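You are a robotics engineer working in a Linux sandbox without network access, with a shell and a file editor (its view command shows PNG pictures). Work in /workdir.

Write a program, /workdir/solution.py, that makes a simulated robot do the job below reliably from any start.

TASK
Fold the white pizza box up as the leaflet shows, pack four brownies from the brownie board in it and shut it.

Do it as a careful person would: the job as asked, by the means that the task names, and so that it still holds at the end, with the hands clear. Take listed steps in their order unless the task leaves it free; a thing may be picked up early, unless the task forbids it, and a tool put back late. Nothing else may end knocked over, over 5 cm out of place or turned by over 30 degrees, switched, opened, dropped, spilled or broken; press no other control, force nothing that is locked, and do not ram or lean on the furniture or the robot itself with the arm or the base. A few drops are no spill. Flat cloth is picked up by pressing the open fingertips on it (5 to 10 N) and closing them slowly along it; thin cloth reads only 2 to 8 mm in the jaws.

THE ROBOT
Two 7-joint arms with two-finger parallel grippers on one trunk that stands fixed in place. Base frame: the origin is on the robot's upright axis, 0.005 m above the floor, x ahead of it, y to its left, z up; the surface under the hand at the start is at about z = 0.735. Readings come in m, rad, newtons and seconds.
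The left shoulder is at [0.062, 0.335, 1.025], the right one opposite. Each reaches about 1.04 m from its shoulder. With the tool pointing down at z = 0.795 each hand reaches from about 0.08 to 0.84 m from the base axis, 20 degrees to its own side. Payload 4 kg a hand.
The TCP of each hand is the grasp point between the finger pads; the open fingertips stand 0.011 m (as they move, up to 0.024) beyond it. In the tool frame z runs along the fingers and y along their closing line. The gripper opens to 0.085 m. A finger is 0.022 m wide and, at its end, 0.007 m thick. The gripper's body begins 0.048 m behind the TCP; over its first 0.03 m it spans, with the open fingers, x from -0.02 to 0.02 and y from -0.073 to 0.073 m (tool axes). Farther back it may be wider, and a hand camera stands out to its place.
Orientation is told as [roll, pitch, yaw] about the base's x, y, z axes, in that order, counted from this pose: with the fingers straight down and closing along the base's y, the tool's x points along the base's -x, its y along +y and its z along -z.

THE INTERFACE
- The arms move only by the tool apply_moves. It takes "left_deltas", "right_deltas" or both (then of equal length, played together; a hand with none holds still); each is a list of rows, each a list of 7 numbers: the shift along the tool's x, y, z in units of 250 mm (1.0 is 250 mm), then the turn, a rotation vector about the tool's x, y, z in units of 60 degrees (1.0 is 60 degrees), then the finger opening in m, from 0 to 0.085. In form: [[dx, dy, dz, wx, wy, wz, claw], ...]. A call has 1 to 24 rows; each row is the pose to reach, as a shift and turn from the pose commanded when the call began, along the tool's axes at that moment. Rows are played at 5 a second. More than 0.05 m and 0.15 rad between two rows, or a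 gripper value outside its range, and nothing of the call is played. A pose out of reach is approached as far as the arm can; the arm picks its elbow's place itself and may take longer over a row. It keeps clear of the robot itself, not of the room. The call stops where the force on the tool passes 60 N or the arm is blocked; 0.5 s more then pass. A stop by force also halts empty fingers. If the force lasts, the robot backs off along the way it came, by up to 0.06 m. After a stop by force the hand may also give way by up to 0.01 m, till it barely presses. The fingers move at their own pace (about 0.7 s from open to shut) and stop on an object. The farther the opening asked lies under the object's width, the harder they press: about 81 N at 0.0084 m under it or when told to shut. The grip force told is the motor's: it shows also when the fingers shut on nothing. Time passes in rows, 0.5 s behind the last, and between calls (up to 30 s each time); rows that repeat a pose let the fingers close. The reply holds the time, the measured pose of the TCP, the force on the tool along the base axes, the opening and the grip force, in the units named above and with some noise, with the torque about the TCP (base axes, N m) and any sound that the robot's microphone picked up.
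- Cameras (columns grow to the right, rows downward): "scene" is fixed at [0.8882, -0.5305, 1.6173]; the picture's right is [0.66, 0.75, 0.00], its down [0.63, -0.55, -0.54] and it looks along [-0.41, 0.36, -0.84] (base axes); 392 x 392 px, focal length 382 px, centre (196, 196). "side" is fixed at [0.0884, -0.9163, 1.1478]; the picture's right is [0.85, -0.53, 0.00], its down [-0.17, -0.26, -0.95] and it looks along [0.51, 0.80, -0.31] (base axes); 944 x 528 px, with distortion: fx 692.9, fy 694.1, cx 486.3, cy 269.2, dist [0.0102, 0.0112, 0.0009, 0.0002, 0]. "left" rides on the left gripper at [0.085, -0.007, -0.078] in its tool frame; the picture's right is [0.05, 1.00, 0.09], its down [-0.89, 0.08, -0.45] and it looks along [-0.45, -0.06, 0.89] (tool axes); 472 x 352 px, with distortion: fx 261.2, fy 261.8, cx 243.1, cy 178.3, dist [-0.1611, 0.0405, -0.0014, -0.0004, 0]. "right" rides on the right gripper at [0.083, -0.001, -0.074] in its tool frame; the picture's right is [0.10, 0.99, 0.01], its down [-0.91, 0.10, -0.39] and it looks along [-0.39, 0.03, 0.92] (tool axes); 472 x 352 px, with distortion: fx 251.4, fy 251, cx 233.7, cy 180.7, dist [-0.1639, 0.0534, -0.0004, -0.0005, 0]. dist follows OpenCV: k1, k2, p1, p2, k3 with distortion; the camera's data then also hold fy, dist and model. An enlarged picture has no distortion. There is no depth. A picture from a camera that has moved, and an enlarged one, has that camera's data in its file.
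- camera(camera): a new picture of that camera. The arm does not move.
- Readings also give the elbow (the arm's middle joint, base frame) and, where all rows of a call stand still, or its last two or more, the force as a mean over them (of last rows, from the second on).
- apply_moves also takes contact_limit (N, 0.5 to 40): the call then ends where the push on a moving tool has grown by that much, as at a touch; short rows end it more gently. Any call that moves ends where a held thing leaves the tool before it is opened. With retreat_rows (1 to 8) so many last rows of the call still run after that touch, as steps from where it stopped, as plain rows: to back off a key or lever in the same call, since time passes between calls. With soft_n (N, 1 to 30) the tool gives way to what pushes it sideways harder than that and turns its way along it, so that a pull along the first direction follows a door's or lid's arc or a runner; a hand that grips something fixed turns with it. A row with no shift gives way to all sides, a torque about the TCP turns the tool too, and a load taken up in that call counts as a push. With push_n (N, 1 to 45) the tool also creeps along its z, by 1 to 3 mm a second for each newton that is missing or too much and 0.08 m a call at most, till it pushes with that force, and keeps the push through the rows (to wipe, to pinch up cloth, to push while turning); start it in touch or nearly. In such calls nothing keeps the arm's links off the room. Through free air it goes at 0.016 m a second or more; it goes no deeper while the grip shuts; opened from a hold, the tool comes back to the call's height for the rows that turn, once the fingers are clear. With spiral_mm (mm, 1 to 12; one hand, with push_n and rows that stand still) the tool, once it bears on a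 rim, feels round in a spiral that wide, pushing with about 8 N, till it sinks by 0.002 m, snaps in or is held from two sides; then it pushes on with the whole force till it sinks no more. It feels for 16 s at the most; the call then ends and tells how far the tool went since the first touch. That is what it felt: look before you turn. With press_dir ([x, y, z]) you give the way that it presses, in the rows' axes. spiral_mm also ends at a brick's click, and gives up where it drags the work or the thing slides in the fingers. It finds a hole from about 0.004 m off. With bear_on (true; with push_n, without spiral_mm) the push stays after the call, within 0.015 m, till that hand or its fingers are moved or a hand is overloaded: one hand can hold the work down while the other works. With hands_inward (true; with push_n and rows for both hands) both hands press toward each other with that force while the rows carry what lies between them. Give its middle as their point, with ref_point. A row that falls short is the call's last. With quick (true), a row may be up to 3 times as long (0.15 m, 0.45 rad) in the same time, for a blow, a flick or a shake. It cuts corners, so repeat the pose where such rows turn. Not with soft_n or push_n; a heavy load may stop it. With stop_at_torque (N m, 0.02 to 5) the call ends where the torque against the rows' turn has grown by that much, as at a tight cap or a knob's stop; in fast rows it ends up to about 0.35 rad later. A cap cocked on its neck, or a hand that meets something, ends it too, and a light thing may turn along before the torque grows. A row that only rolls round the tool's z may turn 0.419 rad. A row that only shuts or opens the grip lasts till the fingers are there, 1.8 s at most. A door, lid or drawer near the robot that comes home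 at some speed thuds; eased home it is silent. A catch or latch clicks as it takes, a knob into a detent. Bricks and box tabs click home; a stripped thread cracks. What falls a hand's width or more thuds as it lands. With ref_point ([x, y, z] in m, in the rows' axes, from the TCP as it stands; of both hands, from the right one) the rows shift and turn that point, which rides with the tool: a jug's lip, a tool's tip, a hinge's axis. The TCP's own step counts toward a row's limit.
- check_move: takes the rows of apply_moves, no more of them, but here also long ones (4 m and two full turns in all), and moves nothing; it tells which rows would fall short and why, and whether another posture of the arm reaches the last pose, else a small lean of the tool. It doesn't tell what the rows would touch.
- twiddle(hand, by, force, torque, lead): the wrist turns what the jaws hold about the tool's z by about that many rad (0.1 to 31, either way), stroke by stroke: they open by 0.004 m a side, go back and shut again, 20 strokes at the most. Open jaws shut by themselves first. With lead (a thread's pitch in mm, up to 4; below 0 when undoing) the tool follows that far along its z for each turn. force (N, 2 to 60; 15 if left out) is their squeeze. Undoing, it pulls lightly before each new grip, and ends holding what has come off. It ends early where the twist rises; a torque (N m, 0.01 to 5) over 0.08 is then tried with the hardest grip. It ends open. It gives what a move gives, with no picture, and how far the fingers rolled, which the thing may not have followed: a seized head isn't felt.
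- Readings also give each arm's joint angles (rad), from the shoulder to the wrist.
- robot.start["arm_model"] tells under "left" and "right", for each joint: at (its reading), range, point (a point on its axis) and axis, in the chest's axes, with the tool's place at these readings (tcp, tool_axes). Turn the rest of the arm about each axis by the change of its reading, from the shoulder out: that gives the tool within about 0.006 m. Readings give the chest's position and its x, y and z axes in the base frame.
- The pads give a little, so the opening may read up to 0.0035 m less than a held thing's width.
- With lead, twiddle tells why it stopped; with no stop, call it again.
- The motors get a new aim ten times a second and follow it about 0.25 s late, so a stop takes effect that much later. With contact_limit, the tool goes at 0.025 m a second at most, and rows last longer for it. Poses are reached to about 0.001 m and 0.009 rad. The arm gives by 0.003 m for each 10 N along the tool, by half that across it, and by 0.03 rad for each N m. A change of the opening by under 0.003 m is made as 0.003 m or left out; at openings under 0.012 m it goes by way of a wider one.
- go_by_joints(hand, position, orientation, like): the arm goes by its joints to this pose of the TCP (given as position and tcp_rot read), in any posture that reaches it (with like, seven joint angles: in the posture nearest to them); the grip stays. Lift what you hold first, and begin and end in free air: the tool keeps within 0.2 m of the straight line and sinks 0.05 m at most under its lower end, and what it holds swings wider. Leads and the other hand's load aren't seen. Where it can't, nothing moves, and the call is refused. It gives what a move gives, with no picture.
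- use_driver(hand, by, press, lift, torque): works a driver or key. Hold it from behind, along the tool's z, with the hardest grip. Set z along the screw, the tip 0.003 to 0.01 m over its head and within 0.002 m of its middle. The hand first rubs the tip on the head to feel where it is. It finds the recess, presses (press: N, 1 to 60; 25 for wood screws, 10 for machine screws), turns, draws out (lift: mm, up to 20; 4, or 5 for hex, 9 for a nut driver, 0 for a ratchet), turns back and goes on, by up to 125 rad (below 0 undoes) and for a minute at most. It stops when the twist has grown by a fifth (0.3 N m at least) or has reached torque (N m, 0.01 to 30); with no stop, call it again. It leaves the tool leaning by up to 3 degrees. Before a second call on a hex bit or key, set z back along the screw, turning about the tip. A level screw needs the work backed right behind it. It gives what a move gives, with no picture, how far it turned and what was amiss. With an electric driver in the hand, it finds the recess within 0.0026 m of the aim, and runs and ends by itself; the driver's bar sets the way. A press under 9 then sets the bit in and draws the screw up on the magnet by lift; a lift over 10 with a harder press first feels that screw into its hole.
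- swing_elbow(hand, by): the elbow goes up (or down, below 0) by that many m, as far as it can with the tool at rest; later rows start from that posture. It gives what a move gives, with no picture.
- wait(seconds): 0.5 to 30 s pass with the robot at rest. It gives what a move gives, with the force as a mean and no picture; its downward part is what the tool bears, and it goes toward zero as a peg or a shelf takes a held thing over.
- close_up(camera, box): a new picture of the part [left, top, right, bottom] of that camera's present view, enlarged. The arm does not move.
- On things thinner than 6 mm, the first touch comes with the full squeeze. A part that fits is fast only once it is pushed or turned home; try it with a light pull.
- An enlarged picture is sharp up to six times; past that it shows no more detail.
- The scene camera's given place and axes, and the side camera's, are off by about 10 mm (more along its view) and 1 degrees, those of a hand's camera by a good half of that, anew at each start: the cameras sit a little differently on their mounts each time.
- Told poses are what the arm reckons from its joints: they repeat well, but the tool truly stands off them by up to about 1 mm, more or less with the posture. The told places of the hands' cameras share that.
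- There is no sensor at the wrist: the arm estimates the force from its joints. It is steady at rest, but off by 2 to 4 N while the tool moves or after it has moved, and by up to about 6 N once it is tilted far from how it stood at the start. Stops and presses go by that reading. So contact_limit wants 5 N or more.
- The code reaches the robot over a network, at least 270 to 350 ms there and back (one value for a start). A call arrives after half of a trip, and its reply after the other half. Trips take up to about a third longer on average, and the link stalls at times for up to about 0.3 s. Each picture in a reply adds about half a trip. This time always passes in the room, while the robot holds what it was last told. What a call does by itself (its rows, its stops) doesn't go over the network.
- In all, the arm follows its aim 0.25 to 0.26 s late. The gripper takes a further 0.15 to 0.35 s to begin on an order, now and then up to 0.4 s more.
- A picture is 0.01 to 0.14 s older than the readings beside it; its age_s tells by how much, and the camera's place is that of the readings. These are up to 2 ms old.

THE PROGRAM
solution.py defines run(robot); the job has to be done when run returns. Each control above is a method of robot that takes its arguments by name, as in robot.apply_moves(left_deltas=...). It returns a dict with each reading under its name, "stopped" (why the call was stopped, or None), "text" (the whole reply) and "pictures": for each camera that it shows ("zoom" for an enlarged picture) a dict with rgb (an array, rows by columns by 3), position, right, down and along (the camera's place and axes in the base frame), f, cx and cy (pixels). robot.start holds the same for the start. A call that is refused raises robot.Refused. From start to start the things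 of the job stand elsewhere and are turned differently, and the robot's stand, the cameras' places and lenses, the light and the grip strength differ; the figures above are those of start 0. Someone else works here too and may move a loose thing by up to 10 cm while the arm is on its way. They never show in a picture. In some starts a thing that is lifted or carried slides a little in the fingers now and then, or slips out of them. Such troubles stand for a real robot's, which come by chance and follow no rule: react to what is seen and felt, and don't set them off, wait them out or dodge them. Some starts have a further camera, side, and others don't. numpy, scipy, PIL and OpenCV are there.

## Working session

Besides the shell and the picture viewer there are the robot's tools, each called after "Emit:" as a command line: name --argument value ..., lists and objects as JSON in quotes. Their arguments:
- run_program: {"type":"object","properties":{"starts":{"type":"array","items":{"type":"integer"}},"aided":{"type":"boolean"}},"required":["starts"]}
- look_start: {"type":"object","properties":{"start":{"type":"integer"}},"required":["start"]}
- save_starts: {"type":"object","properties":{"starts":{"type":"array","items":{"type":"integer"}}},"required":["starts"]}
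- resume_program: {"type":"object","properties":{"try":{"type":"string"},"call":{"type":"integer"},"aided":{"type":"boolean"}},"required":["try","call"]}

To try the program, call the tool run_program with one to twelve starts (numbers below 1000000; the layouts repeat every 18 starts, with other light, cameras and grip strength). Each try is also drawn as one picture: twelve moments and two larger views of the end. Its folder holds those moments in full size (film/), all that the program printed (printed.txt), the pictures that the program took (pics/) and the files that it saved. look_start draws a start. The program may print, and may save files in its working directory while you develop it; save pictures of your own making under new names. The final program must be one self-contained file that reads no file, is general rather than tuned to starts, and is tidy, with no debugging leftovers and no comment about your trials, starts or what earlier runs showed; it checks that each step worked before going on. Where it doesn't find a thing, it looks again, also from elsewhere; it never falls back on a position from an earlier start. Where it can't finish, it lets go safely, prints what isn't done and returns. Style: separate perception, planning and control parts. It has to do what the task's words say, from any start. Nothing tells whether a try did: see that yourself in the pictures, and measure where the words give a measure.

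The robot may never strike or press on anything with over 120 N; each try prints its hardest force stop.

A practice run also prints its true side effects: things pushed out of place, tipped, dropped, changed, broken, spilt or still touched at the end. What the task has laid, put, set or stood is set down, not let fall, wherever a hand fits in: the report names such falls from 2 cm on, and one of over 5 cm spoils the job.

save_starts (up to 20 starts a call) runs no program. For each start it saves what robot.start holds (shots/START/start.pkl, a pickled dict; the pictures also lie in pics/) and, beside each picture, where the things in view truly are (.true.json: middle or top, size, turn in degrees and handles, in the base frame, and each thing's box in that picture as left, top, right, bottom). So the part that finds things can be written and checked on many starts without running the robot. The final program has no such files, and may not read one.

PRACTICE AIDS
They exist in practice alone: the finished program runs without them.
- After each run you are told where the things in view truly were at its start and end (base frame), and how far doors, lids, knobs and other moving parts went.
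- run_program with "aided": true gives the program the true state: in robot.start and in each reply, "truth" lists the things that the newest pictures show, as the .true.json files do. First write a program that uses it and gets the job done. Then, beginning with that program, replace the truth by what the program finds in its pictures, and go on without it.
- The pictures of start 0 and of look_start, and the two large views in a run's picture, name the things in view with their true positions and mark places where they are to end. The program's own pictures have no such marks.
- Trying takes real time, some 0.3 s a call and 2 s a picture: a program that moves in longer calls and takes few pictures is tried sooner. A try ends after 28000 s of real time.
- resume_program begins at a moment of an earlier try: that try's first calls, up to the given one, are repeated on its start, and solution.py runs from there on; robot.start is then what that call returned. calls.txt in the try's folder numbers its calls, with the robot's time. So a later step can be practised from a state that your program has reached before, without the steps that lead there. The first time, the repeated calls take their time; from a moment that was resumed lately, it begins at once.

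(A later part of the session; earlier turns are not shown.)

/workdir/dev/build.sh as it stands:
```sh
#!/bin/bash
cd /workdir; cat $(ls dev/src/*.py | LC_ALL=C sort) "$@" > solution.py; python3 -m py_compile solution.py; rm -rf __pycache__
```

```bash
cd /workdir && cat dev/src/1b_things.py dev/src/2a_planning.py dev/src/2c_places.py; cat dev/dbg.py dev/run_a.py
```

```text
Block = namedtuple("Block", "place size")


def dark_spots(view, low, high, height):
    """Middles of brownie-sized dark patches on this level, the clearest first."""
    chart = Chart(np.array(low[:2]) - 45, np.array(high[:2]) + 45, height, 2.0)
    red, shown = chart.read(view, view.rgb[..., 0])
    red = cv2.blur(red, (3, 3))
    core = ndimage.maximum_filter(cv2.blur(np.where(shown, red, np.float32(255)), (9, 9)), 7)
    ring = [np.roll(red * shown, (round(22 * sind(a)), round(22 * cosd(a))), (0, 1)) for a in range(0, 360, 20)]
    contrast = cv2.GaussianBlur(np.log((np.percentile(ring, 40, axis=0) + 5) / (core + 5)), (0, 0), 2)
    peaks = (contrast == ndimage.maximum_filter(contrast, 31)) & (contrast > 0.3)
    return chart.points[peaks][np.argsort(-contrast[peaks])]


def fit_block(views, foot, height, sizes, play):
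    """The square block whose edges show best, standing within `play` of `foot`."""
    cell = sizes[0] / 90
    steps = np.arange(-sizes[1] / 2 - play, sizes[1] / 2 + play, cell)
    band = np.linspace(-0.4, 0.4, 15) * sizes[0]

    def edge_strength(frame):
        strength = 0
        for view, level in itertools.product(views, (0, height)):
            pixels = view.project(frame.at(np.concatenate(np.meshgrid(steps, band, level), axis=-1)))
            colours = np.array([sample(view.rgb[..., k], pixels) for k in range(3)])
            slopes = ndimage.gaussian_filter1d(colours - 0.6 * colours[2], 1.3, order=1) * view.shows(pixels)
            in_sight = (level > 0) | (np.sign(steps) * (frame.local(view.eye)[0] - steps) > 0)
            strength = strength + np.linalg.norm(np.median(slopes, axis=1), axis=0) * in_sight
        return np.sqrt(strength)

    def best_at(frame):
        strengths = np.array([edge_strength(frame), edge_strength(frame.sub(0, 0, yaw=90))])
        pairs = [strengths[:, :-span] + strengths[:, span:] for span in range(90, int(sizes[1] / cell))]
        pair = max(pairs, key=lambda both: both.max(axis=1).sum())
        size = (len(steps) - pair.shape[1]) * cell
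        return pair.max(axis=1).sum(), Block(frame.sub(*(steps[pair.argmax(axis=1)] + size / 2)), size)

    block = Block(Frame(foot), 0)
    for turns in (range(0, 90, 3), range(-4, 5)):
        block = max((best_at(block.place.sub(0, 0, yaw=by)) for by in turns), key=lambda found: found[0])[1]
    return block


def beyond_block(block, points):
    """Level distances of the points from a block, below zero within it."""
    beyond = np.abs(block.place.local(points)[..., :2]) - block.size / 2
    return np.linalg.norm(np.maximum(beyond, 0), axis=-1) + np.minimum(beyond.max(axis=-1), 0)


def within(outline, points):
    """Which of the points, in the outline's own frame, lie inside it."""
    low = outline[:, :2].min(axis=0) - 2
    columns, rows = (outline[:, :2].max(axis=0) - low + 3).astype(int)
    mask = cv2.fillPoly(np.zeros((rows, columns), np.float32), [np.round(outline[:, :2] - low).astype(np.int32)], 1)
    return sample(mask, points[..., :2] - low) > 0.5


def table_edge(points, votes, headings):
    """The line that cuts off the most cells that aren't wood, as a frame with x pointing onto the table."""
    best = (np.inf, None)
    for angle in headings:
        depths = Frame(yaw=angle).local(points)[:, 0]
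        order = np.argsort(depths)
        cut_off = np.cumsum(votes[order])
        if cut_off.min() < best[0]:
            best = (cut_off.min(), Frame(points[order[cut_off.argmin()]], angle))
    return best[1]


class Table:
    """A map of the table top: where it ends, and how far it is to the things that stand on it."""

    def __init__(self, views, blank):
        self.chart = chart = Chart((100, -700), (1100, 800), blank.origin[2], 5.0)
        card = within(BLANK_OUTLINE, blank.local(chart.points))
        near_card = ndimage.binary_dilation(card, iterations=3)
        around = ndimage.binary_dilation(near_card, iterations=12) & ~near_card
        wood, pale = np.zeros(card.shape), np.zeros(card.shape)
        for hand in HANDS:
            warmth, shown = map(np.array, zip(*(chart.read(view, view.warmth) for view in views if view.name == hand)))
            if (shown & card).sum() > 100:
                warm = warmth > (np.median(warmth[shown & card]) + np.median(warmth[shown & around])) / 2
                wood += (shown & warm).sum(axis=0)
                pale += (shown & ~warm & ~near_card).sum(axis=0)
        votes = np.sign(wood - pale)
        near, left = chart.points[..., 0] < 520, chart.points[..., 1] > 450
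        front = table_edge(chart.points[near], votes[near], range(-20, 21))
        self.edges = [front, table_edge(chart.points[left], votes[left], [front.yaw - 90])]
        far = (chart.points[..., 0] > 650) & (chart.points[..., 1] < 150) & ~near_card
        covered = ((pale > 0) | far) & (wood == 0) & (self.from_edge(chart.points) > 30)
        parts, _ = ndimage.label(ndimage.binary_opening(covered, np.ones((3, 3))))
        stand = (parts > 0) & (np.bincount(parts.ravel())[parts] * chart.cell ** 2 > 12000)
        stand[:, -1] = True
        self.to_stand = chart.cell * ndimage.distance_transform_edt(~stand)
        self.board = None

    def from_edge(self, points):
        return np.min([edge.local(points)[..., 0] for edge in self.edges], axis=0)

    def clearance(self, points):
        """Distances to the leaflet's stand, the board with its brownies and what juts over the table's left end."""
        height = points[..., 2] - self.chart.height
        stand = np.hypot(sample(self.to_stand, self.chart.cells(points)), np.maximum(height - STAND_HEIGHT, 0))
        board = np.maximum(beyond_block(self.board, points), height - BOARD_HEIGHT - BROWNIE_HEIGHT)
        return np.min([stand, board, self.edges[1].local(points)[..., 0] - np.clip(height, 0, 80)], axis=0)


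def find_board(views, table):
    """The board, looked for under the dark spots of the view that shows most of them."""
    top = table.chart.height + BOARD_HEIGHT + BROWNIE_HEIGHT
    spots = [dark_spots(view, (200, -650), (800, 600), top) for view in views]
    spots = max((found[table.from_edge(found) > 25][:4] for found in spots), key=len)
    if len(spots) < 3:
        raise Failure("the brownies aren't found")
    return fit_block(views, (*spots.mean(axis=0)[:2], table.chart.height), BOARD_HEIGHT, BOARD_SIZES, 45)


def ground_under(point, table, box):
    """The point on the box's floor, the board or the table that lies under this one."""
    if within(TRAY_OUTLINE, box.local([point]))[0]:
        height = CARD
    else:
        height = BOARD_HEIGHT if beyond_block(table.board, point) < 0 else 0
    return np.array([point[0], point[1], table.chart.height + height])


def top_patch(view, image, place, half=12):
    """The image's values where a brownie at this place has its top."""
    steps = np.linspace(-half, half, 9)
    return sample(image, view.project(place.at([(x, y, BROWNIE_HEIGHT) for x in steps for y in steps])))


def darkness(view, place):
    """How dark a brownie's top at this place is against the whole picture."""
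    red = view.rgb[..., 0]
    return 1 - np.percentile(top_patch(view, red, place), 40) / np.median(red[view.clear > 0])


def wood_share(view, place):
    """How much wood shows where a brownie at this place would hide it."""
    return np.mean(top_patch(view, view.warmth, place, 17) > np.percentile(view.warmth, 10) + 0.45)


def redness(view, place, box):
    """How much redder a brownie's top at this place is than the box's floor."""
    tint = cv2.GaussianBlur(np.log((view.rgb[..., 0] + 6) / (view.rgb[..., 1] + 6)), (0, 0), 2)
    return np.median(top_patch(view, tint, place)) - np.percentile(top_patch(view, tint, box, 66), 15)


def over_tray(box, place):
    return (np.abs(box.local(place.origin)[:2]) < (SIDE_X, END_Y)).all()


def find_brownies(view, table, box):
    """The brownies that one picture shows from nearly above. Shadows are lighter or, in the box, less red."""
    top = table.chart.height + BOARD_HEIGHT / 2 + BROWNIE_HEIGHT
    spots = dark_spots(view, view.eye - 230, view.eye + 230, top)
    blocks = [fit_block([view], ground_under(spot, table, box), BROWNIE_HEIGHT, BROWNIE_SIZES, 14)
              for spot in spots[table.from_edge(spots) > 25]]
    return [block for block in blocks if darkness(view, block.place) > 0.27
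            and (not over_tray(box, block.place) or redness(view, block.place, box) > 0.06)]

# ------------------------------------------------------------------------- planning

Stroke = namedtuple("Stroke", "poses step dwell", defaults=(40, 0))
SHOULDER = {"left": np.array([60.0, 335.0, 1025.0]), "right": np.array([60.0, -335.0, 1025.0])}
UPPER_ARM, FOREARM, WRIST = 421.0, 314.0, 310.0


def divided(start, poses, step, most_turn=0.14):
    """The way through the poses, cut into rows."""
    rows = []
    for pose in poses:
        rotation = Rotation.from_matrix(start.axes.T @ pose.axes).as_rotvec()
        shift = pose.tcp - start.tcp
        count = int(np.ceil(max(np.linalg.norm(shift) / step, np.linalg.norm(rotation) / most_turn, 0.5) - 1e-6))
        rows += [Pose(start.tcp + shift * k / count,
                      start.axes @ Rotation.from_rotvec(rotation * k / count).as_matrix(), pose.opening)
                 for k in range(1, count)] + [pose]
        start = pose
    return rows


def lean_and_roll(hand, pose):
    """The hand's lean as a rotation vector, and its camera's heading, counted round from the arm's."""
    axis = np.cross(UP, -pose.axes[:, 2])
    lean = axis / max(np.linalg.norm(axis), 1e-9) * np.arccos(np.clip(-pose.axes[2, 2], -1, 1))
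    camera = heading(Rotation.from_rotvec(-lean).apply(pose.axes[:, 0]))
    arm = heading(pose.tcp - WRIST * pose.axes[:, 2] - SHOULDER[hand])
    return lean, arm + wrap(camera - arm)


def free_way(hand, start, goal):
    """Poses on the straight line to the goal, on which the camera never faces its shoulder."""
    (lean0, roll0), (lean1, roll1) = lean_and_roll(hand, start), lean_and_roll(hand, goal)
    count = int(abs(roll1 - roll0) // 60) + 1
    return [Pose(start.tcp + (goal.tcp - start.tcp) * t,
                 Rotation.from_rotvec(lean0 + (lean1 - lean0) * t).as_matrix()
                 @ turn("z", roll0 + (roll1 - roll0) * t + 180) @ TOOL_DOWN, goal.opening)
            for t in np.arange(1, count) / count] + [goal]


def elbows(hand, wrists):
    """Where the elbow stands for these wrist places, if it is as high as it can be."""
    line = wrists - SHOULDER[hand]
    length = np.linalg.norm(line, axis=-1, keepdims=True)
    way = line / length
    along = np.clip((length ** 2 + UPPER_ARM ** 2 - FOREARM ** 2) / (2 * length), -UPPER_ARM, UPPER_ARM)
    across = UP - way * way[..., 2:]
    across /= np.linalg.norm(across, axis=-1, keepdims=True)
    return SHOULDER[hand] + along * way + np.sqrt(UPPER_ARM ** 2 - along ** 2) * across


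def reach_margin(hand, poses, shifts=np.zeros(3)):
    """How much reach is left at the worst of the poses, for each shift of them; a degree counts 2 mm."""
    fingers, camera = (np.array([pose.axes[:, k] for pose in poses]) for k in (2, 0))
    wrists = np.array([pose.tcp for pose in poses]) - WRIST * fingers + np.asarray(shifts)[..., None, :]
    length = np.linalg.norm(wrists - SHOULDER[hand], axis=-1)
    forearm = wrists - elbows(hand, wrists)
    forearm /= np.linalg.norm(forearm, axis=-1, keepdims=True)
    bend = np.degrees(np.arccos(np.clip((forearm * fingers).sum(axis=-1), -1, 1)))
    roll = np.degrees(np.arctan2((forearm * np.cross(fingers, camera)).sum(axis=-1), (forearm * camera).sum(axis=-1)))
    roll_left = 172 - np.abs(roll) + 3 * np.maximum(25 - bend, 0)
    return np.min([733 - length, length - 250, 3 * (116 - bend), 2 * roll_left], axis=(0, -1))


def arm_give(hand, pose):
    """How the arm yields to a force, in mm for each newton: pushed up, it also swings outward."""
    line = pose.tips - SHOULDER[hand]
    reach, axes = np.linalg.norm(line[:2]), turn("z", heading(line))
    swing = np.clip((reach - 190) / 1200, 0.06, 0.27)
    return axes @ np.array([[0.6, 0, swing], [0, 0.6, 0], [swing, 0, 0.14 + reach / 1170]]) @ axes.T


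def arm_spheres(hand, pose):
    wrist = pose.tcp - WRIST * pose.axes[:, 2]
    elbow = elbows(hand, wrist)
    links = np.vstack([np.linspace(SHOULDER[hand], elbow, 8), np.linspace(elbow, wrist, 7)])
    middles, radii = pose.spheres()
    return np.vstack([middles, links]), np.concatenate([radii, np.full(len(links), 52)])


def arm_gaps(hand, poses, other_poses):
    """The room between one arm in all these poses and the other arm in each of its own."""
    middles, radii = (np.concatenate(part) for part in zip(*(arm_spheres(hand, pose) for pose in poses)))
    others = [arm_spheres(OTHER[hand], pose) for pose in other_poses]
    return [(cdist(middles, other) - radii[:, None] - other_radii).min() + 30 for other, other_radii in others]


def poses_of(strokes):
    return [pose for stroke in strokes for pose in stroke.poses]


def survey_poses(hand, shift):
    side, y = (1, 300) if hand == "left" else (-1, -200)
    room = Frame(shift)
    return [room.hand(560, y, 1150, 0, 85, 45, 180), room.hand(480, y, 1060, 0, 85, 10, 180),
            room.hand(460, y, 1060, side * 85, 85)]


def rest_pose(hand):
    return Frame().hand(480, 400 if hand == "left" else -250, 1020, -60 if hand == "left" else 60, 85)


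def lookout_poses(spot, height):
    """Both hands over a spot, their cameras facing each other."""
    middle = Frame((np.clip(spot[0], 420, 640), np.clip(spot[1], 40, 250), spot[2]), -90)
    return {hand: middle.hand(side * 125, 0, height, outward(-side), 85, 15, outward(side))
            for hand, side in zip(HANDS, BOTH)}


def hover_pose(hand, spot, height, swing=0.0, lean=0.0):
    """Over a spot or as near as the arm gets at ease, the camera swung out of the arm's line."""
    line = (spot - SHOULDER[hand]) * (1, 1, 0)
    length = np.linalg.norm(line)
    x, y, _ = SHOULDER[hand] + line * np.clip(length, 400 + 330 * sind(lean), 620 + 330 * sind(lean)) / length
    return Frame((x, y, spot[2]), heading(line) + swing).hand(0, 0, height, 0, 85, lean, 180)



# Where the box has to lie for the folds, and how the other hand holds it down.

Work = namedtuple("Work", "hand parts stances")


def stances(spots, headings, leans=(25,)):
    return [(x, y, toward + roll, lean, toward)
            for (x, y), toward, lean, roll in itertools.product(spots, headings, leans, (0, 180))]


def side_stances(side):
    return stances([(-side * 40, 0)], outward(-side) + np.array([0, -30, 30, -60, 60]))


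def near_hand(side):
    return "right" if side > 0 else "left"


def side_work(side, hand, camera):
    return Work(hand, [partial(side_strokes, side=side, camera=camera)], side_stances(side))


def ears_work(side):
    parts = [partial(ear_strokes, side=side, end=end) for end in BOTH] + [partial(upright_strokes, side=side)]
    return Work(near_hand(side), parts, side_stances(side))


def wing_work(side):
    parts = (wing_grasp_strokes, wing_turn_strokes, wing_flatten_strokes, wing_release_strokes)
    return Work("left", [partial(part, side=side) for part in parts], TRAY_STANCES)


TRAY_STANCES = stances([(0, -25)], (-90, -120, -60), (20,)) + stances([(25, 0)], (0, -30), (20,))
FRONT_WORK = Work("right", [front_lift_strokes, front_roll_strokes],
                  stances([(0, 45), (-20, 38)], (135, 155)))
LID_WORK = Work("left", [lid_lift_strokes, back_wall_strokes], TRAY_STANCES)
FLAP_WORK = Work("left", [flap_grasp_strokes, flap_turn_strokes], TRAY_STANCES)
SHUTTING_WORK = Work("right", [lambda box: [stroke for hand, stroke in shutting_turns(box) if hand == "right"]], [])
PACKING_WORK = Work("right", [partial(laying_strokes, berth=berth, opening=40) for berth in BERTHS], [])


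def margin(table, hand, poses, shifts=np.zeros(3)):
    """What is left of reach, of room round the hand and of table under low fingers, for each shift."""
    middles, radii = (np.concatenate(part) for part in zip(*(pose.spheres() for pose in poses)))
    middles = middles + np.asarray(shifts)[..., None, :]
    aloft = 10 * np.maximum(middles[..., 2] - table.chart.height - 15, 0)
    room = np.minimum(table.clearance(middles) - radii + 10, 2 * table.from_edge(middles) + aloft)
    return np.minimum(reach_margin(hand, poses, shifts), room.min(axis=-1))


def work_margins(table, box, work, shifts=np.zeros(3)):
    """Margins of the working hand, and of the holding hand in each of its stances."""
    poses = poses_of([stroke for part in work.parts for stroke in part(box)])[::2]
    holding = [pressing_pose(box, *stance) for stance in work.stances]
    gaps = arm_gaps(work.hand, poses, holding)
    return margin(table, work.hand, poses, shifts), np.array(
        [np.minimum(margin(table, OTHER[work.hand], [pose], shifts), gap) for pose, gap in zip(holding, gaps)])


def work_margin(table, box, work, shifts=np.zeros(3)):
    working, holding = work_margins(table, box, work, shifts)
    return np.minimum(working, holding.max(axis=0)) if work.stances else working


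def best_stance(table, box, work):
    return work.stances[np.minimum(work_margins(table, box, work)[1], 35).argmax()]


def best_side(table, box, sides):
    """The side wall to raise next, and the work that does it with the most room."""
    options = [(side, side_work(side, hand, camera)) for side in sides
               for hand in (near_hand(side), near_hand(-side)) for camera in (90, -90)]
    return max(options, key=lambda option: min(work_margin(table, box, option[1]), 35))


def best_place(table, works, outline, yaws):
    """The place for the box that leaves these works the most room."""
    middle = np.array([480, 160, table.chart.height])
    shifts = np.array([(x, y, 0) for x in range(-90, 140, 10) for y in range(-140, 150, 10)])
    floor = np.array([(x * SIDE_X, y * END_Y, 0) for x in BOTH for y in BOTH])
    best = (np.inf, None)
    for yaw in yaws:
        box = Frame(middle, yaw)
        card, corners = (box.at(points) + shifts[:, None] for points in (outline, floor))
        margins = [work_margin(table, box, work, shifts) for work in works]
        margins += [2 * table.clearance(card).min(axis=1) - 20, table.from_edge(card).min(axis=1) + 50,
                    2 * table.from_edge(corners).min(axis=1) + 10]
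        strain = np.exp(-np.clip(margins, -300, 100) / 12).sum(axis=0)
        if strain.min() < best[0]:
            best = (strain.min(), Frame(middle + shifts[strain.argmin()], yaw))
    return best[1]


def sliding_way(table, grips, outline, start, goal):
    """The grip and the places by which the box is slid to open ground, turned there and slid to the goal."""
    pivot = (outline.min(axis=0) + outline.max(axis=0)) / 2
    first, last = start.at(pivot), goal.at(pivot)
    yaws = start.yaw + wrap(goal.yaw - start.yaw) * np.clip(np.arange(-4, 13) / 8, 0, 1)
    best = (np.inf, None)
    for x, y in itertools.product(range(-120, 121, 30), range(-60, 181, 30)):
        via = (first + last) / 2 + (x, y, 0)
        middles = np.vstack([np.linspace(first, via, 5), [via] * 7, np.linspace(via, last, 5)])
        places = [Frame(middle, yaw).sub(*-pivot) for middle, yaw in zip(middles, yaws)]
        card = np.array([place.at(outline) for place in places])
        room = np.concatenate([table.clearance(card).min(axis=1), table.from_edge(card).min(axis=1) + 25])
        cost = np.exp(-room / 10).sum() + np.linalg.norm(np.diff(middles, axis=0), axis=1).sum() / 500
        for grip in grips:
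            strain = cost + 10 * np.exp(-margin(table, grip.hand, [grip.pose(place) for place in places]) / 15)
            if strain < best[0]:
                best = (strain, (grip, places))
    return best[1]


class WallGrip(namedtuple("WallGrip", "hand x y camera thickness")):
    """A hold on a standing wall, by which the box is slid."""

    def pose(self, box, play=-2, height=18):
        return box.hand(self.x, self.y, height, self.camera, self.thickness + play)


def side_grips(side):
    return [WallGrip(hand, side * SIDE_X, 0, camera, CARD) for hand in HANDS for camera in (90, -90)]


TRAY_GRIPS = [WallGrip("right", 0, 3.5 - END_Y, camera, 3 * CARD) for camera in (180, 0)]


def best_grasp(table, brownies, others):
    """The brownie to take next, its place turned so that the fingers have most room on its x."""
    def merit(brownie):
        fingers = brownie.place.at([(x * (brownie.size / 2 + 12), y, 0) for x in BOTH for y in (-10, 0, 10)])
        room = min([20] + [beyond_block(other, fingers).min() for other in brownies + others
                           if np.linalg.norm(other.place.origin - brownie.place.origin) > 10])
        poses = [brownie_pose(brownie.place, height, 70) for height in (45, 70)]
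        return min(room, margin(table, "right", poses)) - abs(wrap(brownie.place.yaw + 20)) / 30

    return max((Block(place.sub(0, 0, yaw=by), size) for place, size in brownies for by in range(0, 360, 90)), key=merit)


import pickle,sys,traceback
np.set_printoptions(suppress=True,precision=1,linewidth=200)
def things(r):
    t=r.get('truth') or []
    return t['things'] if isinstance(t,dict) else t
SEEN={}; SHOTS=[]; JOB=[None]; TRUE={}; NCALL=[0]
def log(*a):
    with open('log.txt','a') as f: print(*a,file=f)
def ang(r):
    o=[]
    for t in things(r):
        k=''.join(w[0] for w in t['name'][16:].split()).upper()
        if 'now' in t and abs(t['now']-SEEN.get(k,0))>=2.5: o.append(k+'=%d'%t['now']); SEEN[k]=t['now']
        if t['name']=='white pizza box': TRUE['box']=Frame(np.array(t['centre'])*1000-[0,0,1.5],t['yaw']); TRUE['tilt']=t['tilt']
    return ' '.join(sorted(o))
def err():
    j=JOB[0]
    if j.box is None or 'box' not in TRUE: return ''
    return 'e(%.1f %.1f %.1f %.1f)'%(*j.box.local(TRUE['box'].origin),wrap(TRUE['box'].yaw-j.box.yaw))+(' tilt%d'%TRUE['tilt'] if TRUE['tilt']>1 else '')
def _look(self,camera):
    r=self.robot.camera(camera=camera); picture=r['pictures'][camera]
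    hands={h:self.pose(h) for h in HANDS}
    f=sys._getframe(1); names=[]
    while f and len(names)<8: names.append(f.f_code.co_name); f=f.f_back
    pickle.dump(dict(name=camera,picture=picture,hands={h:tuple(p) for h,p in hands.items()},truth=things(r),mount=self.mounts[camera].copy(),time=self.reply['time'],who=names,marks=list(JOB[0].marks),box=getattr(JOB[0],'box',None) and (JOB[0].box.origin,JOB[0].box.yaw)),open('v%03d.pkl'%len(SHOTS),'wb'))
    SHOTS.append(1); self.reply=dict(self.reply,truth=r.get('truth'))
    return View(camera,picture,self.mounts[camera],hands)
Arms.look=_look
class Counted:
    def __init__(s,r): s.r=r; s.start=r.start; s.Refused=r.Refused
    def __getattr__(s,n):
        def call(**k):
            NCALL[0]+=1; r=getattr(s.r,n)(**k)
            notes=[l[:170] for l in r['text'].split('\n') if any(w in l for w in('stopped in','out of reach','leant'))]
            if notes or r.get('heard'): log('  ! c%d'%NCALL[0],*notes,r.get('heard') or '')
            return r
        return call
def traced(cls,name,extra=lambda s,*a,**k:''):
    f=getattr(cls,name)
    def g(s,*a,**k):
        try: return f(s,*a,**k)
        finally:
            A=JOB[0].arms; x=ang(A.reply)
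            try: log('c%d t%d v%d %s'%(NCALL[0],A.reply['time'],len(SHOTS),name),extra(s,*a,**k),err(),x)
            except Exception as e: log('c%d'%NCALL[0],name,'?',e)
    setattr(cls,name,g)
def ints(v): return ','.join('%d'%round(x) for x in v)
place=lambda s,*a,**k:ints([*s.box.origin,s.box.yaw])
BR=[]
def brownies():
    b=[t for t in things(JOB[0].arms.reply) if t['name']=='brownie']
    return b
def berr(k):
    b=brownies()
    if not b: return '?'
    t=min(b,key=lambda t:np.linalg.norm(np.array(t['centre'])*1000-k.place.origin))
    return '(%s y%d s%.1f/%d t%d)'%(ints(k.place.local(np.array(t['centre'])*1000)),wrap(t['yaw']-k.place.yaw,90),k.size,t['size'][0]*1000,t.get('tilt',0))
traced(Job,'survey',place); traced(Job,'slide',place)
traced(Job,'locate',lambda s,*a,**k:'%.2f'%s.agreement)
traced(Job,'begin',lambda s,w:ints(s.arms.force(OTHER[w.hand]))+' gl%.2f'%s.glance)
for n in ('fold_ears_of','lift_front','front_stands','is_shut'): traced(Job,n,lambda s,*a:np.round(s.note,2).tolist())
traced(Job,'close_in',lambda s,*a:berr(s.note[0])+berr(s.note[1])+' d%.2f w%.2f'%s.note[2:])
traced(Job,'take',lambda s,p,z:'sq%.1f f%.1f '%(z-s.arms.pose('right').opening,s.arms.grip('right'))+berr(Block(p,z)))
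traced(Job,'expect_held',lambda s,p,h:'d%.2f f%.1f '%(s.note,s.arms.grip('right'))+berr(Block(p.sub(0,0,h),0)))
traced(Arms,'play',lambda s,h,*a:'%s w%.1f g%d'%(h[0],s.pose(h).opening,s.grip(h)))
_print=print
def print(*a,**k):
    _print(*a,**k)
    if 'file' not in k: log('PRINT c%d'%NCALL[0],*a)

_init=Job.__init__
def init(s,r): _init(s,r); JOB[0]=s
Job.__init__=init
_run=run
def run(robot):
    try: _run(Counted(robot))
    except Exception as e:
        print('CRASH',e); log(traceback.format_exc()[-900:])
    log('END',' '.join('%s=%d'%kv for kv in sorted(SEEN.items())))
```

```bash
cd /workdir && for s in 2 3 5; do echo == $s; grep -n "" runs/059_start$s/log.txt | sed -n '/fold_ears_of/,$p' | cut -d: -f2- | head -60 | cut -c1-150; done
```

```text
== 2
c100 t234 v28 fold_ears_of [0.75, 0.69] e(-1.0 -2.0 0.6 0.0) 
c106 t246 v30 begin 1,1,34 gl1.00 e(-1.0 -2.0 0.6 0.0) 
c110 t257 v30 play r w0.0 g50 e(-1.0 -2.0 0.6 0.0) RFE=93 RS=67
c114 t269 v30 play r w0.0 g50 e(-1.0 -2.0 0.6 0.0) RBE=92
c117 t275 v30 play r w0.0 g51 e(-1.0 -2.0 0.6 0.0) RS=82
c122 t284 v32 locate 0.73 e(-0.9 -1.7 0.6 0.0) 
c122 t284 v32 fold_ears_of [0.79, 0.64] e(-0.9 -1.7 0.6 0.0) 
c128 t296 v34 begin 3,0,35 gl1.00 e(-0.9 -1.7 0.6 0.0) 
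c138 t317 v34 play r w50.4 g0 e(-0.9 -1.7 0.6 0.0) FW=12 WT=35
c143 t326 v36 locate 0.97 e(-1.4 -2.5 0.6 -0.3) 
c143 t326 v36 lift_front 0.15 e(-1.4 -2.5 0.6 -0.3) 
c143 t326 v36 front_stands 0.02 e(-1.4 -2.5 0.6 -0.3) 
c149 t337 v38 begin 2,1,38 gl1.00 e(-1.4 -2.5 0.6 -0.3) 
c170 t372 v38 play r w6.4 g0 e(-1.4 -2.5 0.6 -0.3) 
PRINT c170 Trying again: the card isn't between the fingers as it should be.
c177 t384 v40 locate 0.97 e(-0.9 -2.5 0.6 -0.2) 
c177 t384 v40 front_stands 0.02 e(-0.9 -2.5 0.6 -0.2) 
c183 t396 v42 begin 1,0,37 gl1.00 e(-0.9 -2.5 0.6 -0.2) 
c201 t428 v42 play r w6.4 g0 e(-0.9 -2.5 0.6 -0.2) 
PRINT c201 Trying again: the card isn't between the fingers as it should be.
c208 t442 v44 locate 1.00 e(-0.3 -2.3 0.6 -0.2) 
c208 t442 v44 front_stands 0.02 e(-0.3 -2.3 0.6 -0.2) 
c214 t454 v46 begin 3,1,35 gl1.00 e(-0.3 -2.3 0.6 -0.2) 
c232 t485 v46 play r w5.2 g0 e(-0.3 -2.3 0.6 -0.2) 
PRINT c232 Trying again: the card isn't between the fingers as it should be.
c239 t498 v48 locate 0.97 e(-0.7 -2.3 0.6 -0.2) 
c239 t498 v48 front_stands 0.02 e(-0.7 -2.3 0.6 -0.2) 
c245 t509 v50 begin 3,-1,36 gl1.00 e(-0.7 -2.3 0.6 -0.2) 
c263 t540 v50 play r w5.6 g0 e(-0.7 -2.3 0.6 -0.2) 
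PRINT c263 Stopped: the card isn't between the fingers as it should be. Not done: locking the front wall, raising the lid, folding the lid's flaps, pa
END FW=12 LBE=92 LFE=92 LS=83 RBE=92 RFE=93 RS=82 WT=35
== 3
c102 t240 v28 fold_ears_of [0.67, 0.58] e(-0.6 -0.8 0.2 0.0) 
c108 t253 v30 begin 2,-1,37 gl0.99 e(-0.6 -0.8 0.2 0.0) 
c112 t264 v30 play r w0.0 g16 e(-0.6 -0.8 0.2 0.0) RFE=92 RS=68
c116 t276 v30 play r w0.0 g17 e(-0.6 -0.8 0.2 0.0) RBE=92
c119 t283 v30 play r w0.0 g16 e(-0.6 -0.8 0.2 0.0) RS=81
c124 t292 v32 locate 0.71 e(-0.1 -0.0 0.2 -0.0) 
c124 t292 v32 fold_ears_of [0.51, 0.5] e(-0.1 -0.0 0.2 -0.0) 
c130 t305 v34 begin 3,-2,35 gl1.00 e(-0.1 -0.0 0.2 -0.0) 
c140 t327 v34 play r w50.5 g0 e(-0.1 -0.0 0.2 -0.0) FW=34 WT=37
c145 t335 v36 locate 0.94 e(0.0 -0.7 0.2 -0.0) 
c145 t335 v36 lift_front 0.17 e(0.0 -0.7 0.2 -0.0) 
c145 t335 v36 front_stands 0.0 e(0.0 -0.7 0.2 -0.0) 
c151 t346 v40 locate 0.94 e(-0.1 -0.7 0.2 -0.1) 
c155 t358 v40 begin 1,-1,34 gl0.10 e(-0.1 -0.7 0.2 -0.1) 
c176 t393 v40 play r w58.5 g4 e(-0.1 -0.7 0.2 -0.1) FW=61 IW=4 LS=88 RFE=96 RS=88 WT=102
c180 t399 v40 play r w50.5 g3 e(-0.1 -0.7 0.2 -0.1) LS=82 RFE=92 RS=81 WT=92
  ! c181 stopped in row 3 (right hand): the held thing left the tool; the commanded pose is now the measured one 
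c185 t407 v40 play r w3.0 g15 e(-0.5 50.5 0.2 -0.1) FW=3 WT=78
PRINT c185 Trying again: the card isn't between the fingers as it should be.
c195 t423 v44 locate 0.97 e(0.1 -0.7 0.2 -0.1) IW=0
c195 t423 v44 front_stands 0.0 e(0.1 -0.7 0.2 -0.1) 
c201 t434 v48 locate 0.97 e(-0.2 -1.2 0.2 -0.1) 
c205 t445 v48 begin 2,-2,34 gl0.00 e(-0.2 -1.2 0.2 -0.1) FW=18 WT=58
c223 t477 v48 play r w6.8 g3 e(-1.3 -0.3 0.2 -0.1) FW=28 IW=13 LFE=131 LS=75 RFE=131 RS=75 WT=156
PRINT c223 Trying again: the card isn't between the fingers as it should be.
c230 t491 v50 locate 0.96 e(0.0 -1.1 0.2 0.1) IW=2 LFE=92 RFE=92 WT=94
c230 t491 v50 front_stands 0.52 e(0.0 -1.1 0.2 0.1) 
c236 t502 v54 locate 0.96 e(-0.2 -0.9 0.2 0.0) 
c240 t513 v54 begin 2,-2,33 gl0.00 e(-0.2 -0.9 0.2 0.0) FW=37
c258 t546 v54 play r w6.5 g0 e(-0.2 -0.9 0.2 0.0) FW=4 LS=82 RS=81 WT=103
PRINT c258 Trying again: the card isn't between the fingers as it should be.
c265 t559 v56 locate 0.96 e(-0.1 -0.8 0.2 -0.0) 
c265 t559 v56 front_stands 0.0 e(-0.1 -0.8 0.2 -0.0) 
c271 t570 v60 locate 0.94 e(0.1 -1.0 0.2 -0.1) 
c275 t581 v60 begin 2,-2,34 gl0.00 e(0.1 -1.0 0.2 -0.1) FW=13 WT=93
c293 t614 v60 play r w6.1 g0 e(0.1 -1.0 0.2 -0.1) FW=5 WT=98
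PRINT c293 Stopped: the card isn't between the fingers as it should be. Not done: locking the front wall, raising the lid, folding the lid's flaps, pa
END FW=5 IW=2 LBE=93 LFE=92 LS=82 RBE=92 RFE=92 RS=81 WT=98
== 5
c104 t241 v28 fold_ears_of [0.67, 0.48] e(0.6 1.0 0.9 -0.2) 
c110 t253 v30 begin 0,-1,37 gl0.93 e(0.6 1.0 0.9 -0.2) 
c114 t264 v30 play r w0.0 g69 e(0.6 1.0 0.9 -0.2) RFE=92 RS=67
c118 t277 v30 play r w0.0 g68 e(0.6 1.0 0.9 -0.2) RBE=93
c121 t282 v30 play r w0.0 g69 e(-0.4 0.9 0.9 -0.2) RS=81
c126 t292 v32 locate 0.62 e(-0.0 1.0 0.9 -0.2) 
c126 t292 v32 fold_ears_of [0.76, 0.61] e(-0.0 1.0 0.9 -0.2) 
c132 t304 v34 begin 1,-2,36 gl1.00 e(-0.0 1.0 0.9 -0.2) 
c142 t325 v34 play r w50.0 g0 e(0.8 3.1 0.9 0.8) FW=36 WT=38
c147 t334 v36 locate 0.97 e(0.2 -2.6 0.9 0.4) 
c147 t334 v36 lift_front 0.34 e(0.2 -2.6 0.9 0.4) 
c147 t334 v36 front_stands 0.0 e(0.2 -2.6 0.9 0.4) 
c153 t345 v38 begin 0,-1,34 gl0.70 e(0.2 -2.6 0.9 0.4) 
c174 t380 v38 play r w5.9 g1 e(0.2 -2.6 0.9 0.4) FW=32 IW=12 LFE=135 LS=76 RFE=135 RS=74 WT=157
PRINT c174 Trying again: the card isn't between the fingers as it should be.
c181 t392 v40 locate 0.97 e(1.1 -2.6 0.9 0.5) IW=1 LFE=92 RFE=92 WT=94
c181 t392 v40 front_stands 0.32 e(1.1 -2.6 0.9 0.5) 
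c187 t403 v42 begin 0,-2,36 gl0.70 e(1.1 -2.6 0.9 0.5) FW=39
c205 t435 v42 play r w5.9 g0 e(1.1 -2.6 0.9 0.5) FW=7 LS=83 RS=81 WT=103
PRINT c205 Trying again: the card isn't between the fingers as it should be.
c212 t446 v44 locate 0.97 e(1.3 -2.6 0.9 0.5) 
c212 t446 v44 front_stands 0.02 e(1.3 -2.6 0.9 0.5) 
c218 t458 v46 begin 0,1,37 gl0.70 e(1.3 -2.6 0.9 0.5) FW=15 WT=94
c236 t491 v46 play r w5.7 g0 e(1.3 -2.6 0.9 0.5) WT=79
PRINT c236 Trying again: the card isn't between the fingers as it should be.
c243 t504 v48 locate 0.97 e(1.3 -2.5 0.9 0.6) 
c243 t504 v48 front_stands 0.0 e(1.3 -2.5 0.9 0.6) 
c249 t515 v50 begin 0,-1,33 gl0.70 e(1.3 -2.5 0.9 0.6) 
c267 t547 v50 play r w6.5 g0 e(0.3 -2.6 0.9 0.6) WT=83
PRINT c267 Stopped: the card isn't between the fingers as it should be. Not done: locking the front wall, raising the lid, folding the lid's flaps, pa
END FW=15 IW=1 LBE=93 LFE=92 LS=83 RBE=93 RFE=92 RS=81 WT=83
```

```bash
cd /workdir && cat dev/show.py dev/load.py dev/resume.py; ls runs/059_start3 | head -30; ls runs/059_start3/film; for s in 0 1 4; do echo == $s; sed -n '/lift_front/,/slide/p' runs/059_start$s/log.txt | cut -c1-150; done
```

```text
exec(open('/workdir/dev/load.py').read())
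# usage: show.py cols scale run:idx,idx ...
ims=[]
for a in sys.argv[3:]:
    r,ks=a.split(':')
    for k in ks.split(','):
        fs=sorted(glob.glob('runs/%s/v*.pkl'%r.replace('_','_start'))); d=pickle.load(open(fs[int(k)],'rb')); im=np.array(d['picture']['rgb'],np.uint8)
        im=cv2.resize(im,None,fx=float(sys.argv[2]),fy=float(sys.argv[2]),interpolation=cv2.INTER_CUBIC)
        cv2.putText(im,r+':'+k,(3,12),0,0.4,(0,255,0)); ims.append(im)
grid(ims,int(sys.argv[1]))
import pickle,glob,json,time,sys,os
exec(''.join(open(f).read() for f in sorted(glob.glob('/workdir/dev/src/*.py'))))
np.set_printoptions(suppress=True,precision=1,linewidth=200)
def load(f,mounts=None):
    d=pickle.load(open(f,'rb'))
    v=View(d['name'],d['picture'],d['mount'] if mounts is None else mounts[d['name']],{h:Pose(*p) for h,p in d['hands'].items()})
    v.truth=d['truth']; v.d=d
    return v
def grid(ims,cols,out='/workdir/pics/m.png'):
    H=max(i.shape[0] for i in ims);W=max(i.shape[1] for i in ims)
    M=np.zeros((H*((len(ims)+cols-1)//cols),W*cols,3),np.uint8)
    for k,i in enumerate(ims):
        i=np.clip(i,0,255).astype(np.uint8); i=i if i.ndim==3 else i[...,None]
        M[k//cols*H:k//cols*H+i.shape[0],k%cols*W:k%cols*W+i.shape[1]]=i
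    cv2.imwrite(out,M[...,::-1])
def tables():
    out={}
    for s,(d,o,yaw) in pickle.load(open('/workdir/dev/tables.pkl','rb')).items():
        t=Table.__new__(Table); t.__dict__.update(d); t.chart=Chart.__new__(Chart); t.chart.__dict__.update(d['chart'])
        t.edges=[Frame(*e) for e in d['edges']]; t.board=Block(Frame(*d['board'][:2]),d['board'][2]); out[s]=(t,Frame(o,yaw))
    return out
# usage: resume.py RUN VIEW_INDEX 'statements'   (box = fit of views VIEW_INDEX-2, VIEW_INDEX-1)
import sys,base64,zlib,subprocess
__name__='x'
exec(open('/workdir/dev/t_br.py').read())
run,k,code=sys.argv[1].replace('_','_start'),int(sys.argv[2]),sys.argv[3]
fs,t=rebuild(run)
vs=[load(f) for f in fs[k-2:k]]
d=pickle.load(open(fs[k],'rb')) if k<len(fs) else None
keys=vs[0].d.get('marks') or eval(sys.argv[4])
allm={**FLAT_PARTS,**TRAY_PARTS}
box=Frame(*d['box']) if d and 'slide' not in d['who'] else fit_shape(vs,edges(*[allm[x] for x in keys]),Frame(*vs[0].d['box']),(12,6,3))[0]
L=lambda a:np.asarray(a).tolist()
st=dict(mounts={v.name:L(v.mount) for v in vs},box=(L(box.origin),float(box.yaw)),keys=keys,h=float(t.chart.height),edges=[(L(e.origin),float(e.yaw)) for e in t.edges],
        board=(L(t.board.place.origin),float(t.board.place.yaw),float(t.board.size)),stand=base64.b64encode(zlib.compress(np.packbits(t.to_stand==0).tobytes())).decode())
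open('/tmp/resume_part.py','w').write('''
import base64,zlib
ST=%r
def restored(robot):
    j=JOB[0]=Job(Counted(robot))
    for n,m in ST['mounts'].items(): j.arms.mounts[n][:]=m
    j.box=Frame(*ST['box']); allm={**FLAT_PARTS,**TRAY_PARTS}; j.marks={k:allm[k] for k in ST['keys']}
    if 'lid' not in j.marks: j.headroom['left']=225
    t=j.table=Table.__new__(Table); t.chart=Chart((100, -700), (1100, 800),ST['h'],5.0); t.edges=[Frame(*e) for e in ST['edges']]
    t.board=Block(Frame(*ST['board'][:2]),ST['board'][2]); sh=t.chart.points.shape[:2]
    m=np.unpackbits(np.frombuffer(zlib.decompress(base64.b64decode(ST['stand'])),np.uint8))[:sh[0]*sh[1]].reshape(sh)
    t.to_stand=5*ndimage.distance_transform_edt(m==0)
    return j
def run(robot):
    j=restored(robot); A=j.arms
    try:
%s
    except Exception as e:
        print('FAILED',e); log(traceback.format_exc()[-600:])
    log('END',' '.join('%%s=%%d'%%kv for kv in sorted(SEEN.items())))
'''%(st,'\n'.join('        '+l for l in code.split('\n'))))
subprocess.run(['dev/build.sh','dev/dbg.py','/tmp/resume_part.py'])
print(st['box'])
calls.txt
film
film.png
log.txt
pics
printed.txt
solution.py
v000.pkl
v001.pkl
v002.pkl
v003.pkl
v004.pkl
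v005.pkl
v006.pkl
v007.pkl
v008.pkl
v009.pkl
v010.pkl
v011.pkl
v012.pkl
v013.pkl
v014.pkl
v015.pkl
v016.pkl
v017.pkl
v018.pkl
v019.pkl
v020.pkl
v021.pkl
v022.pkl
00_0s.png
01_26s.png
02_57s.png
03_95s.png
04_124s.png
05_158s.png
06_209s.png
07_261s.png
08_327s.png
09_429s.png
10_530s.png
11_622s.png
== 0
c143 t321 v36 lift_front 0.36 e(-0.9 -0.1 0.9 -0.1) 
c143 t321 v36 front_stands 0.0 e(-0.9 -0.1 0.9 -0.1) 
c149 t331 v38 begin 0,-2,35 gl0.92 e(-0.9 -0.1 0.9 -0.1) 
  ! c161 stopped in row 3 (right hand): the held thing left the tool; the commanded pose is now the measured one 
c171 t367 v38 play r w9.2 g53 e(-0.9 -0.1 0.9 -0.1) FW=90 IW=109 LFE=89 LS=88 RFE=89 RS=88 WT=70
c173 t373 v38 play r w26.0 g0 e(0.0 -0.2 0.9 -0.1) IW=100 WT=78
c174 t375 v38 play r w0.0 g65 e(0.0 -0.2 0.9 -0.1) 
  ! c175 click, click
c175 t376 v38 play r w0.0 g64 e(0.0 -0.2 0.9 -0.1) 
c180 t386 v40 locate 1.00 e(-0.4 -0.3 0.9 0.0) 
c180 t386 v40 front_stands 1.0 e(-0.4 -0.3 0.9 0.0) 
c190 t409 v42 locate 1.00 e(0.4 0.2 0.9 0.2) IW=98 WT=80
c190 t409 v42 slide 461,41,735,-10 e(0.4 0.2 0.9 0.2) 
== 1
c168 t379 v42 lift_front 0.5 e(-0.2 -0.3 0.4 -0.3) 
c168 t379 v42 front_stands 0.0 e(-0.2 -0.3 0.4 -0.3) 
c174 t391 v44 begin 2,-1,34 gl1.00 e(-0.2 -0.3 0.4 -0.3) 
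  ! c193 stopped in row 3 (right hand): the held thing left the tool; the commanded pose is now the measured one 
c196 t429 v44 play r w9.4 g16 e(-0.1 -2.3 0.4 -0.3) FW=90 IW=109 LS=88 RFE=89 RS=88 WT=70
  ! c197 click, click
c198 t436 v44 play r w26.3 g0 e(-0.1 -2.3 0.4 -0.3) IW=98 LFE=89 WT=81
c203 t446 v46 locate 1.00 e(-0.5 -0.7 0.4 -0.1) 
c203 t446 v46 front_stands 1.0 e(-0.5 -0.7 0.4 -0.1) 
c213 t471 v48 locate 1.00 e(0.2 -0.2 0.4 -0.1) 
c213 t471 v48 slide 478,190,740,-20 e(0.2 -0.2 0.4 -0.1) 
== 4
c143 t322 v36 lift_front 0.43 e(-0.7 -0.3 -0.1 -0.3) 
c143 t322 v36 front_stands 0.0 e(-0.7 -0.3 -0.1 -0.3) 
c149 t333 v38 begin 2,-2,38 gl1.00 e(-0.7 -0.3 -0.1 -0.3) 
c170 t368 v38 play r w9.2 g62 e(-0.7 -0.3 -0.1 -0.3) FW=89 IW=109 LFE=89 LS=88 RFE=89 RS=88 WT=70
  ! c171 click, click
c172 t374 v38 play r w25.5 g0 e(-0.7 -0.3 -0.1 -0.3) IW=98 WT=80
c177 t384 v40 locate 0.99 e(-1.2 0.0 -0.1 -0.4) 
c177 t384 v40 front_stands 1.0 e(-1.2 0.0 -0.1 -0.4) 
c187 t406 v42 locate 0.97 e(0.9 -0.1 -0.1 0.1) 
c187 t406 v42 slide 448,171,741,-30 e(0.9 -0.1 -0.1 0.1) 
```

```bash
cd /workdir && python3 dev/show.py 4 1 059_2:34,35,36,37 059_3:34,35,36,37 059_5:34,35,36,37
```

```text
(no output)
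```

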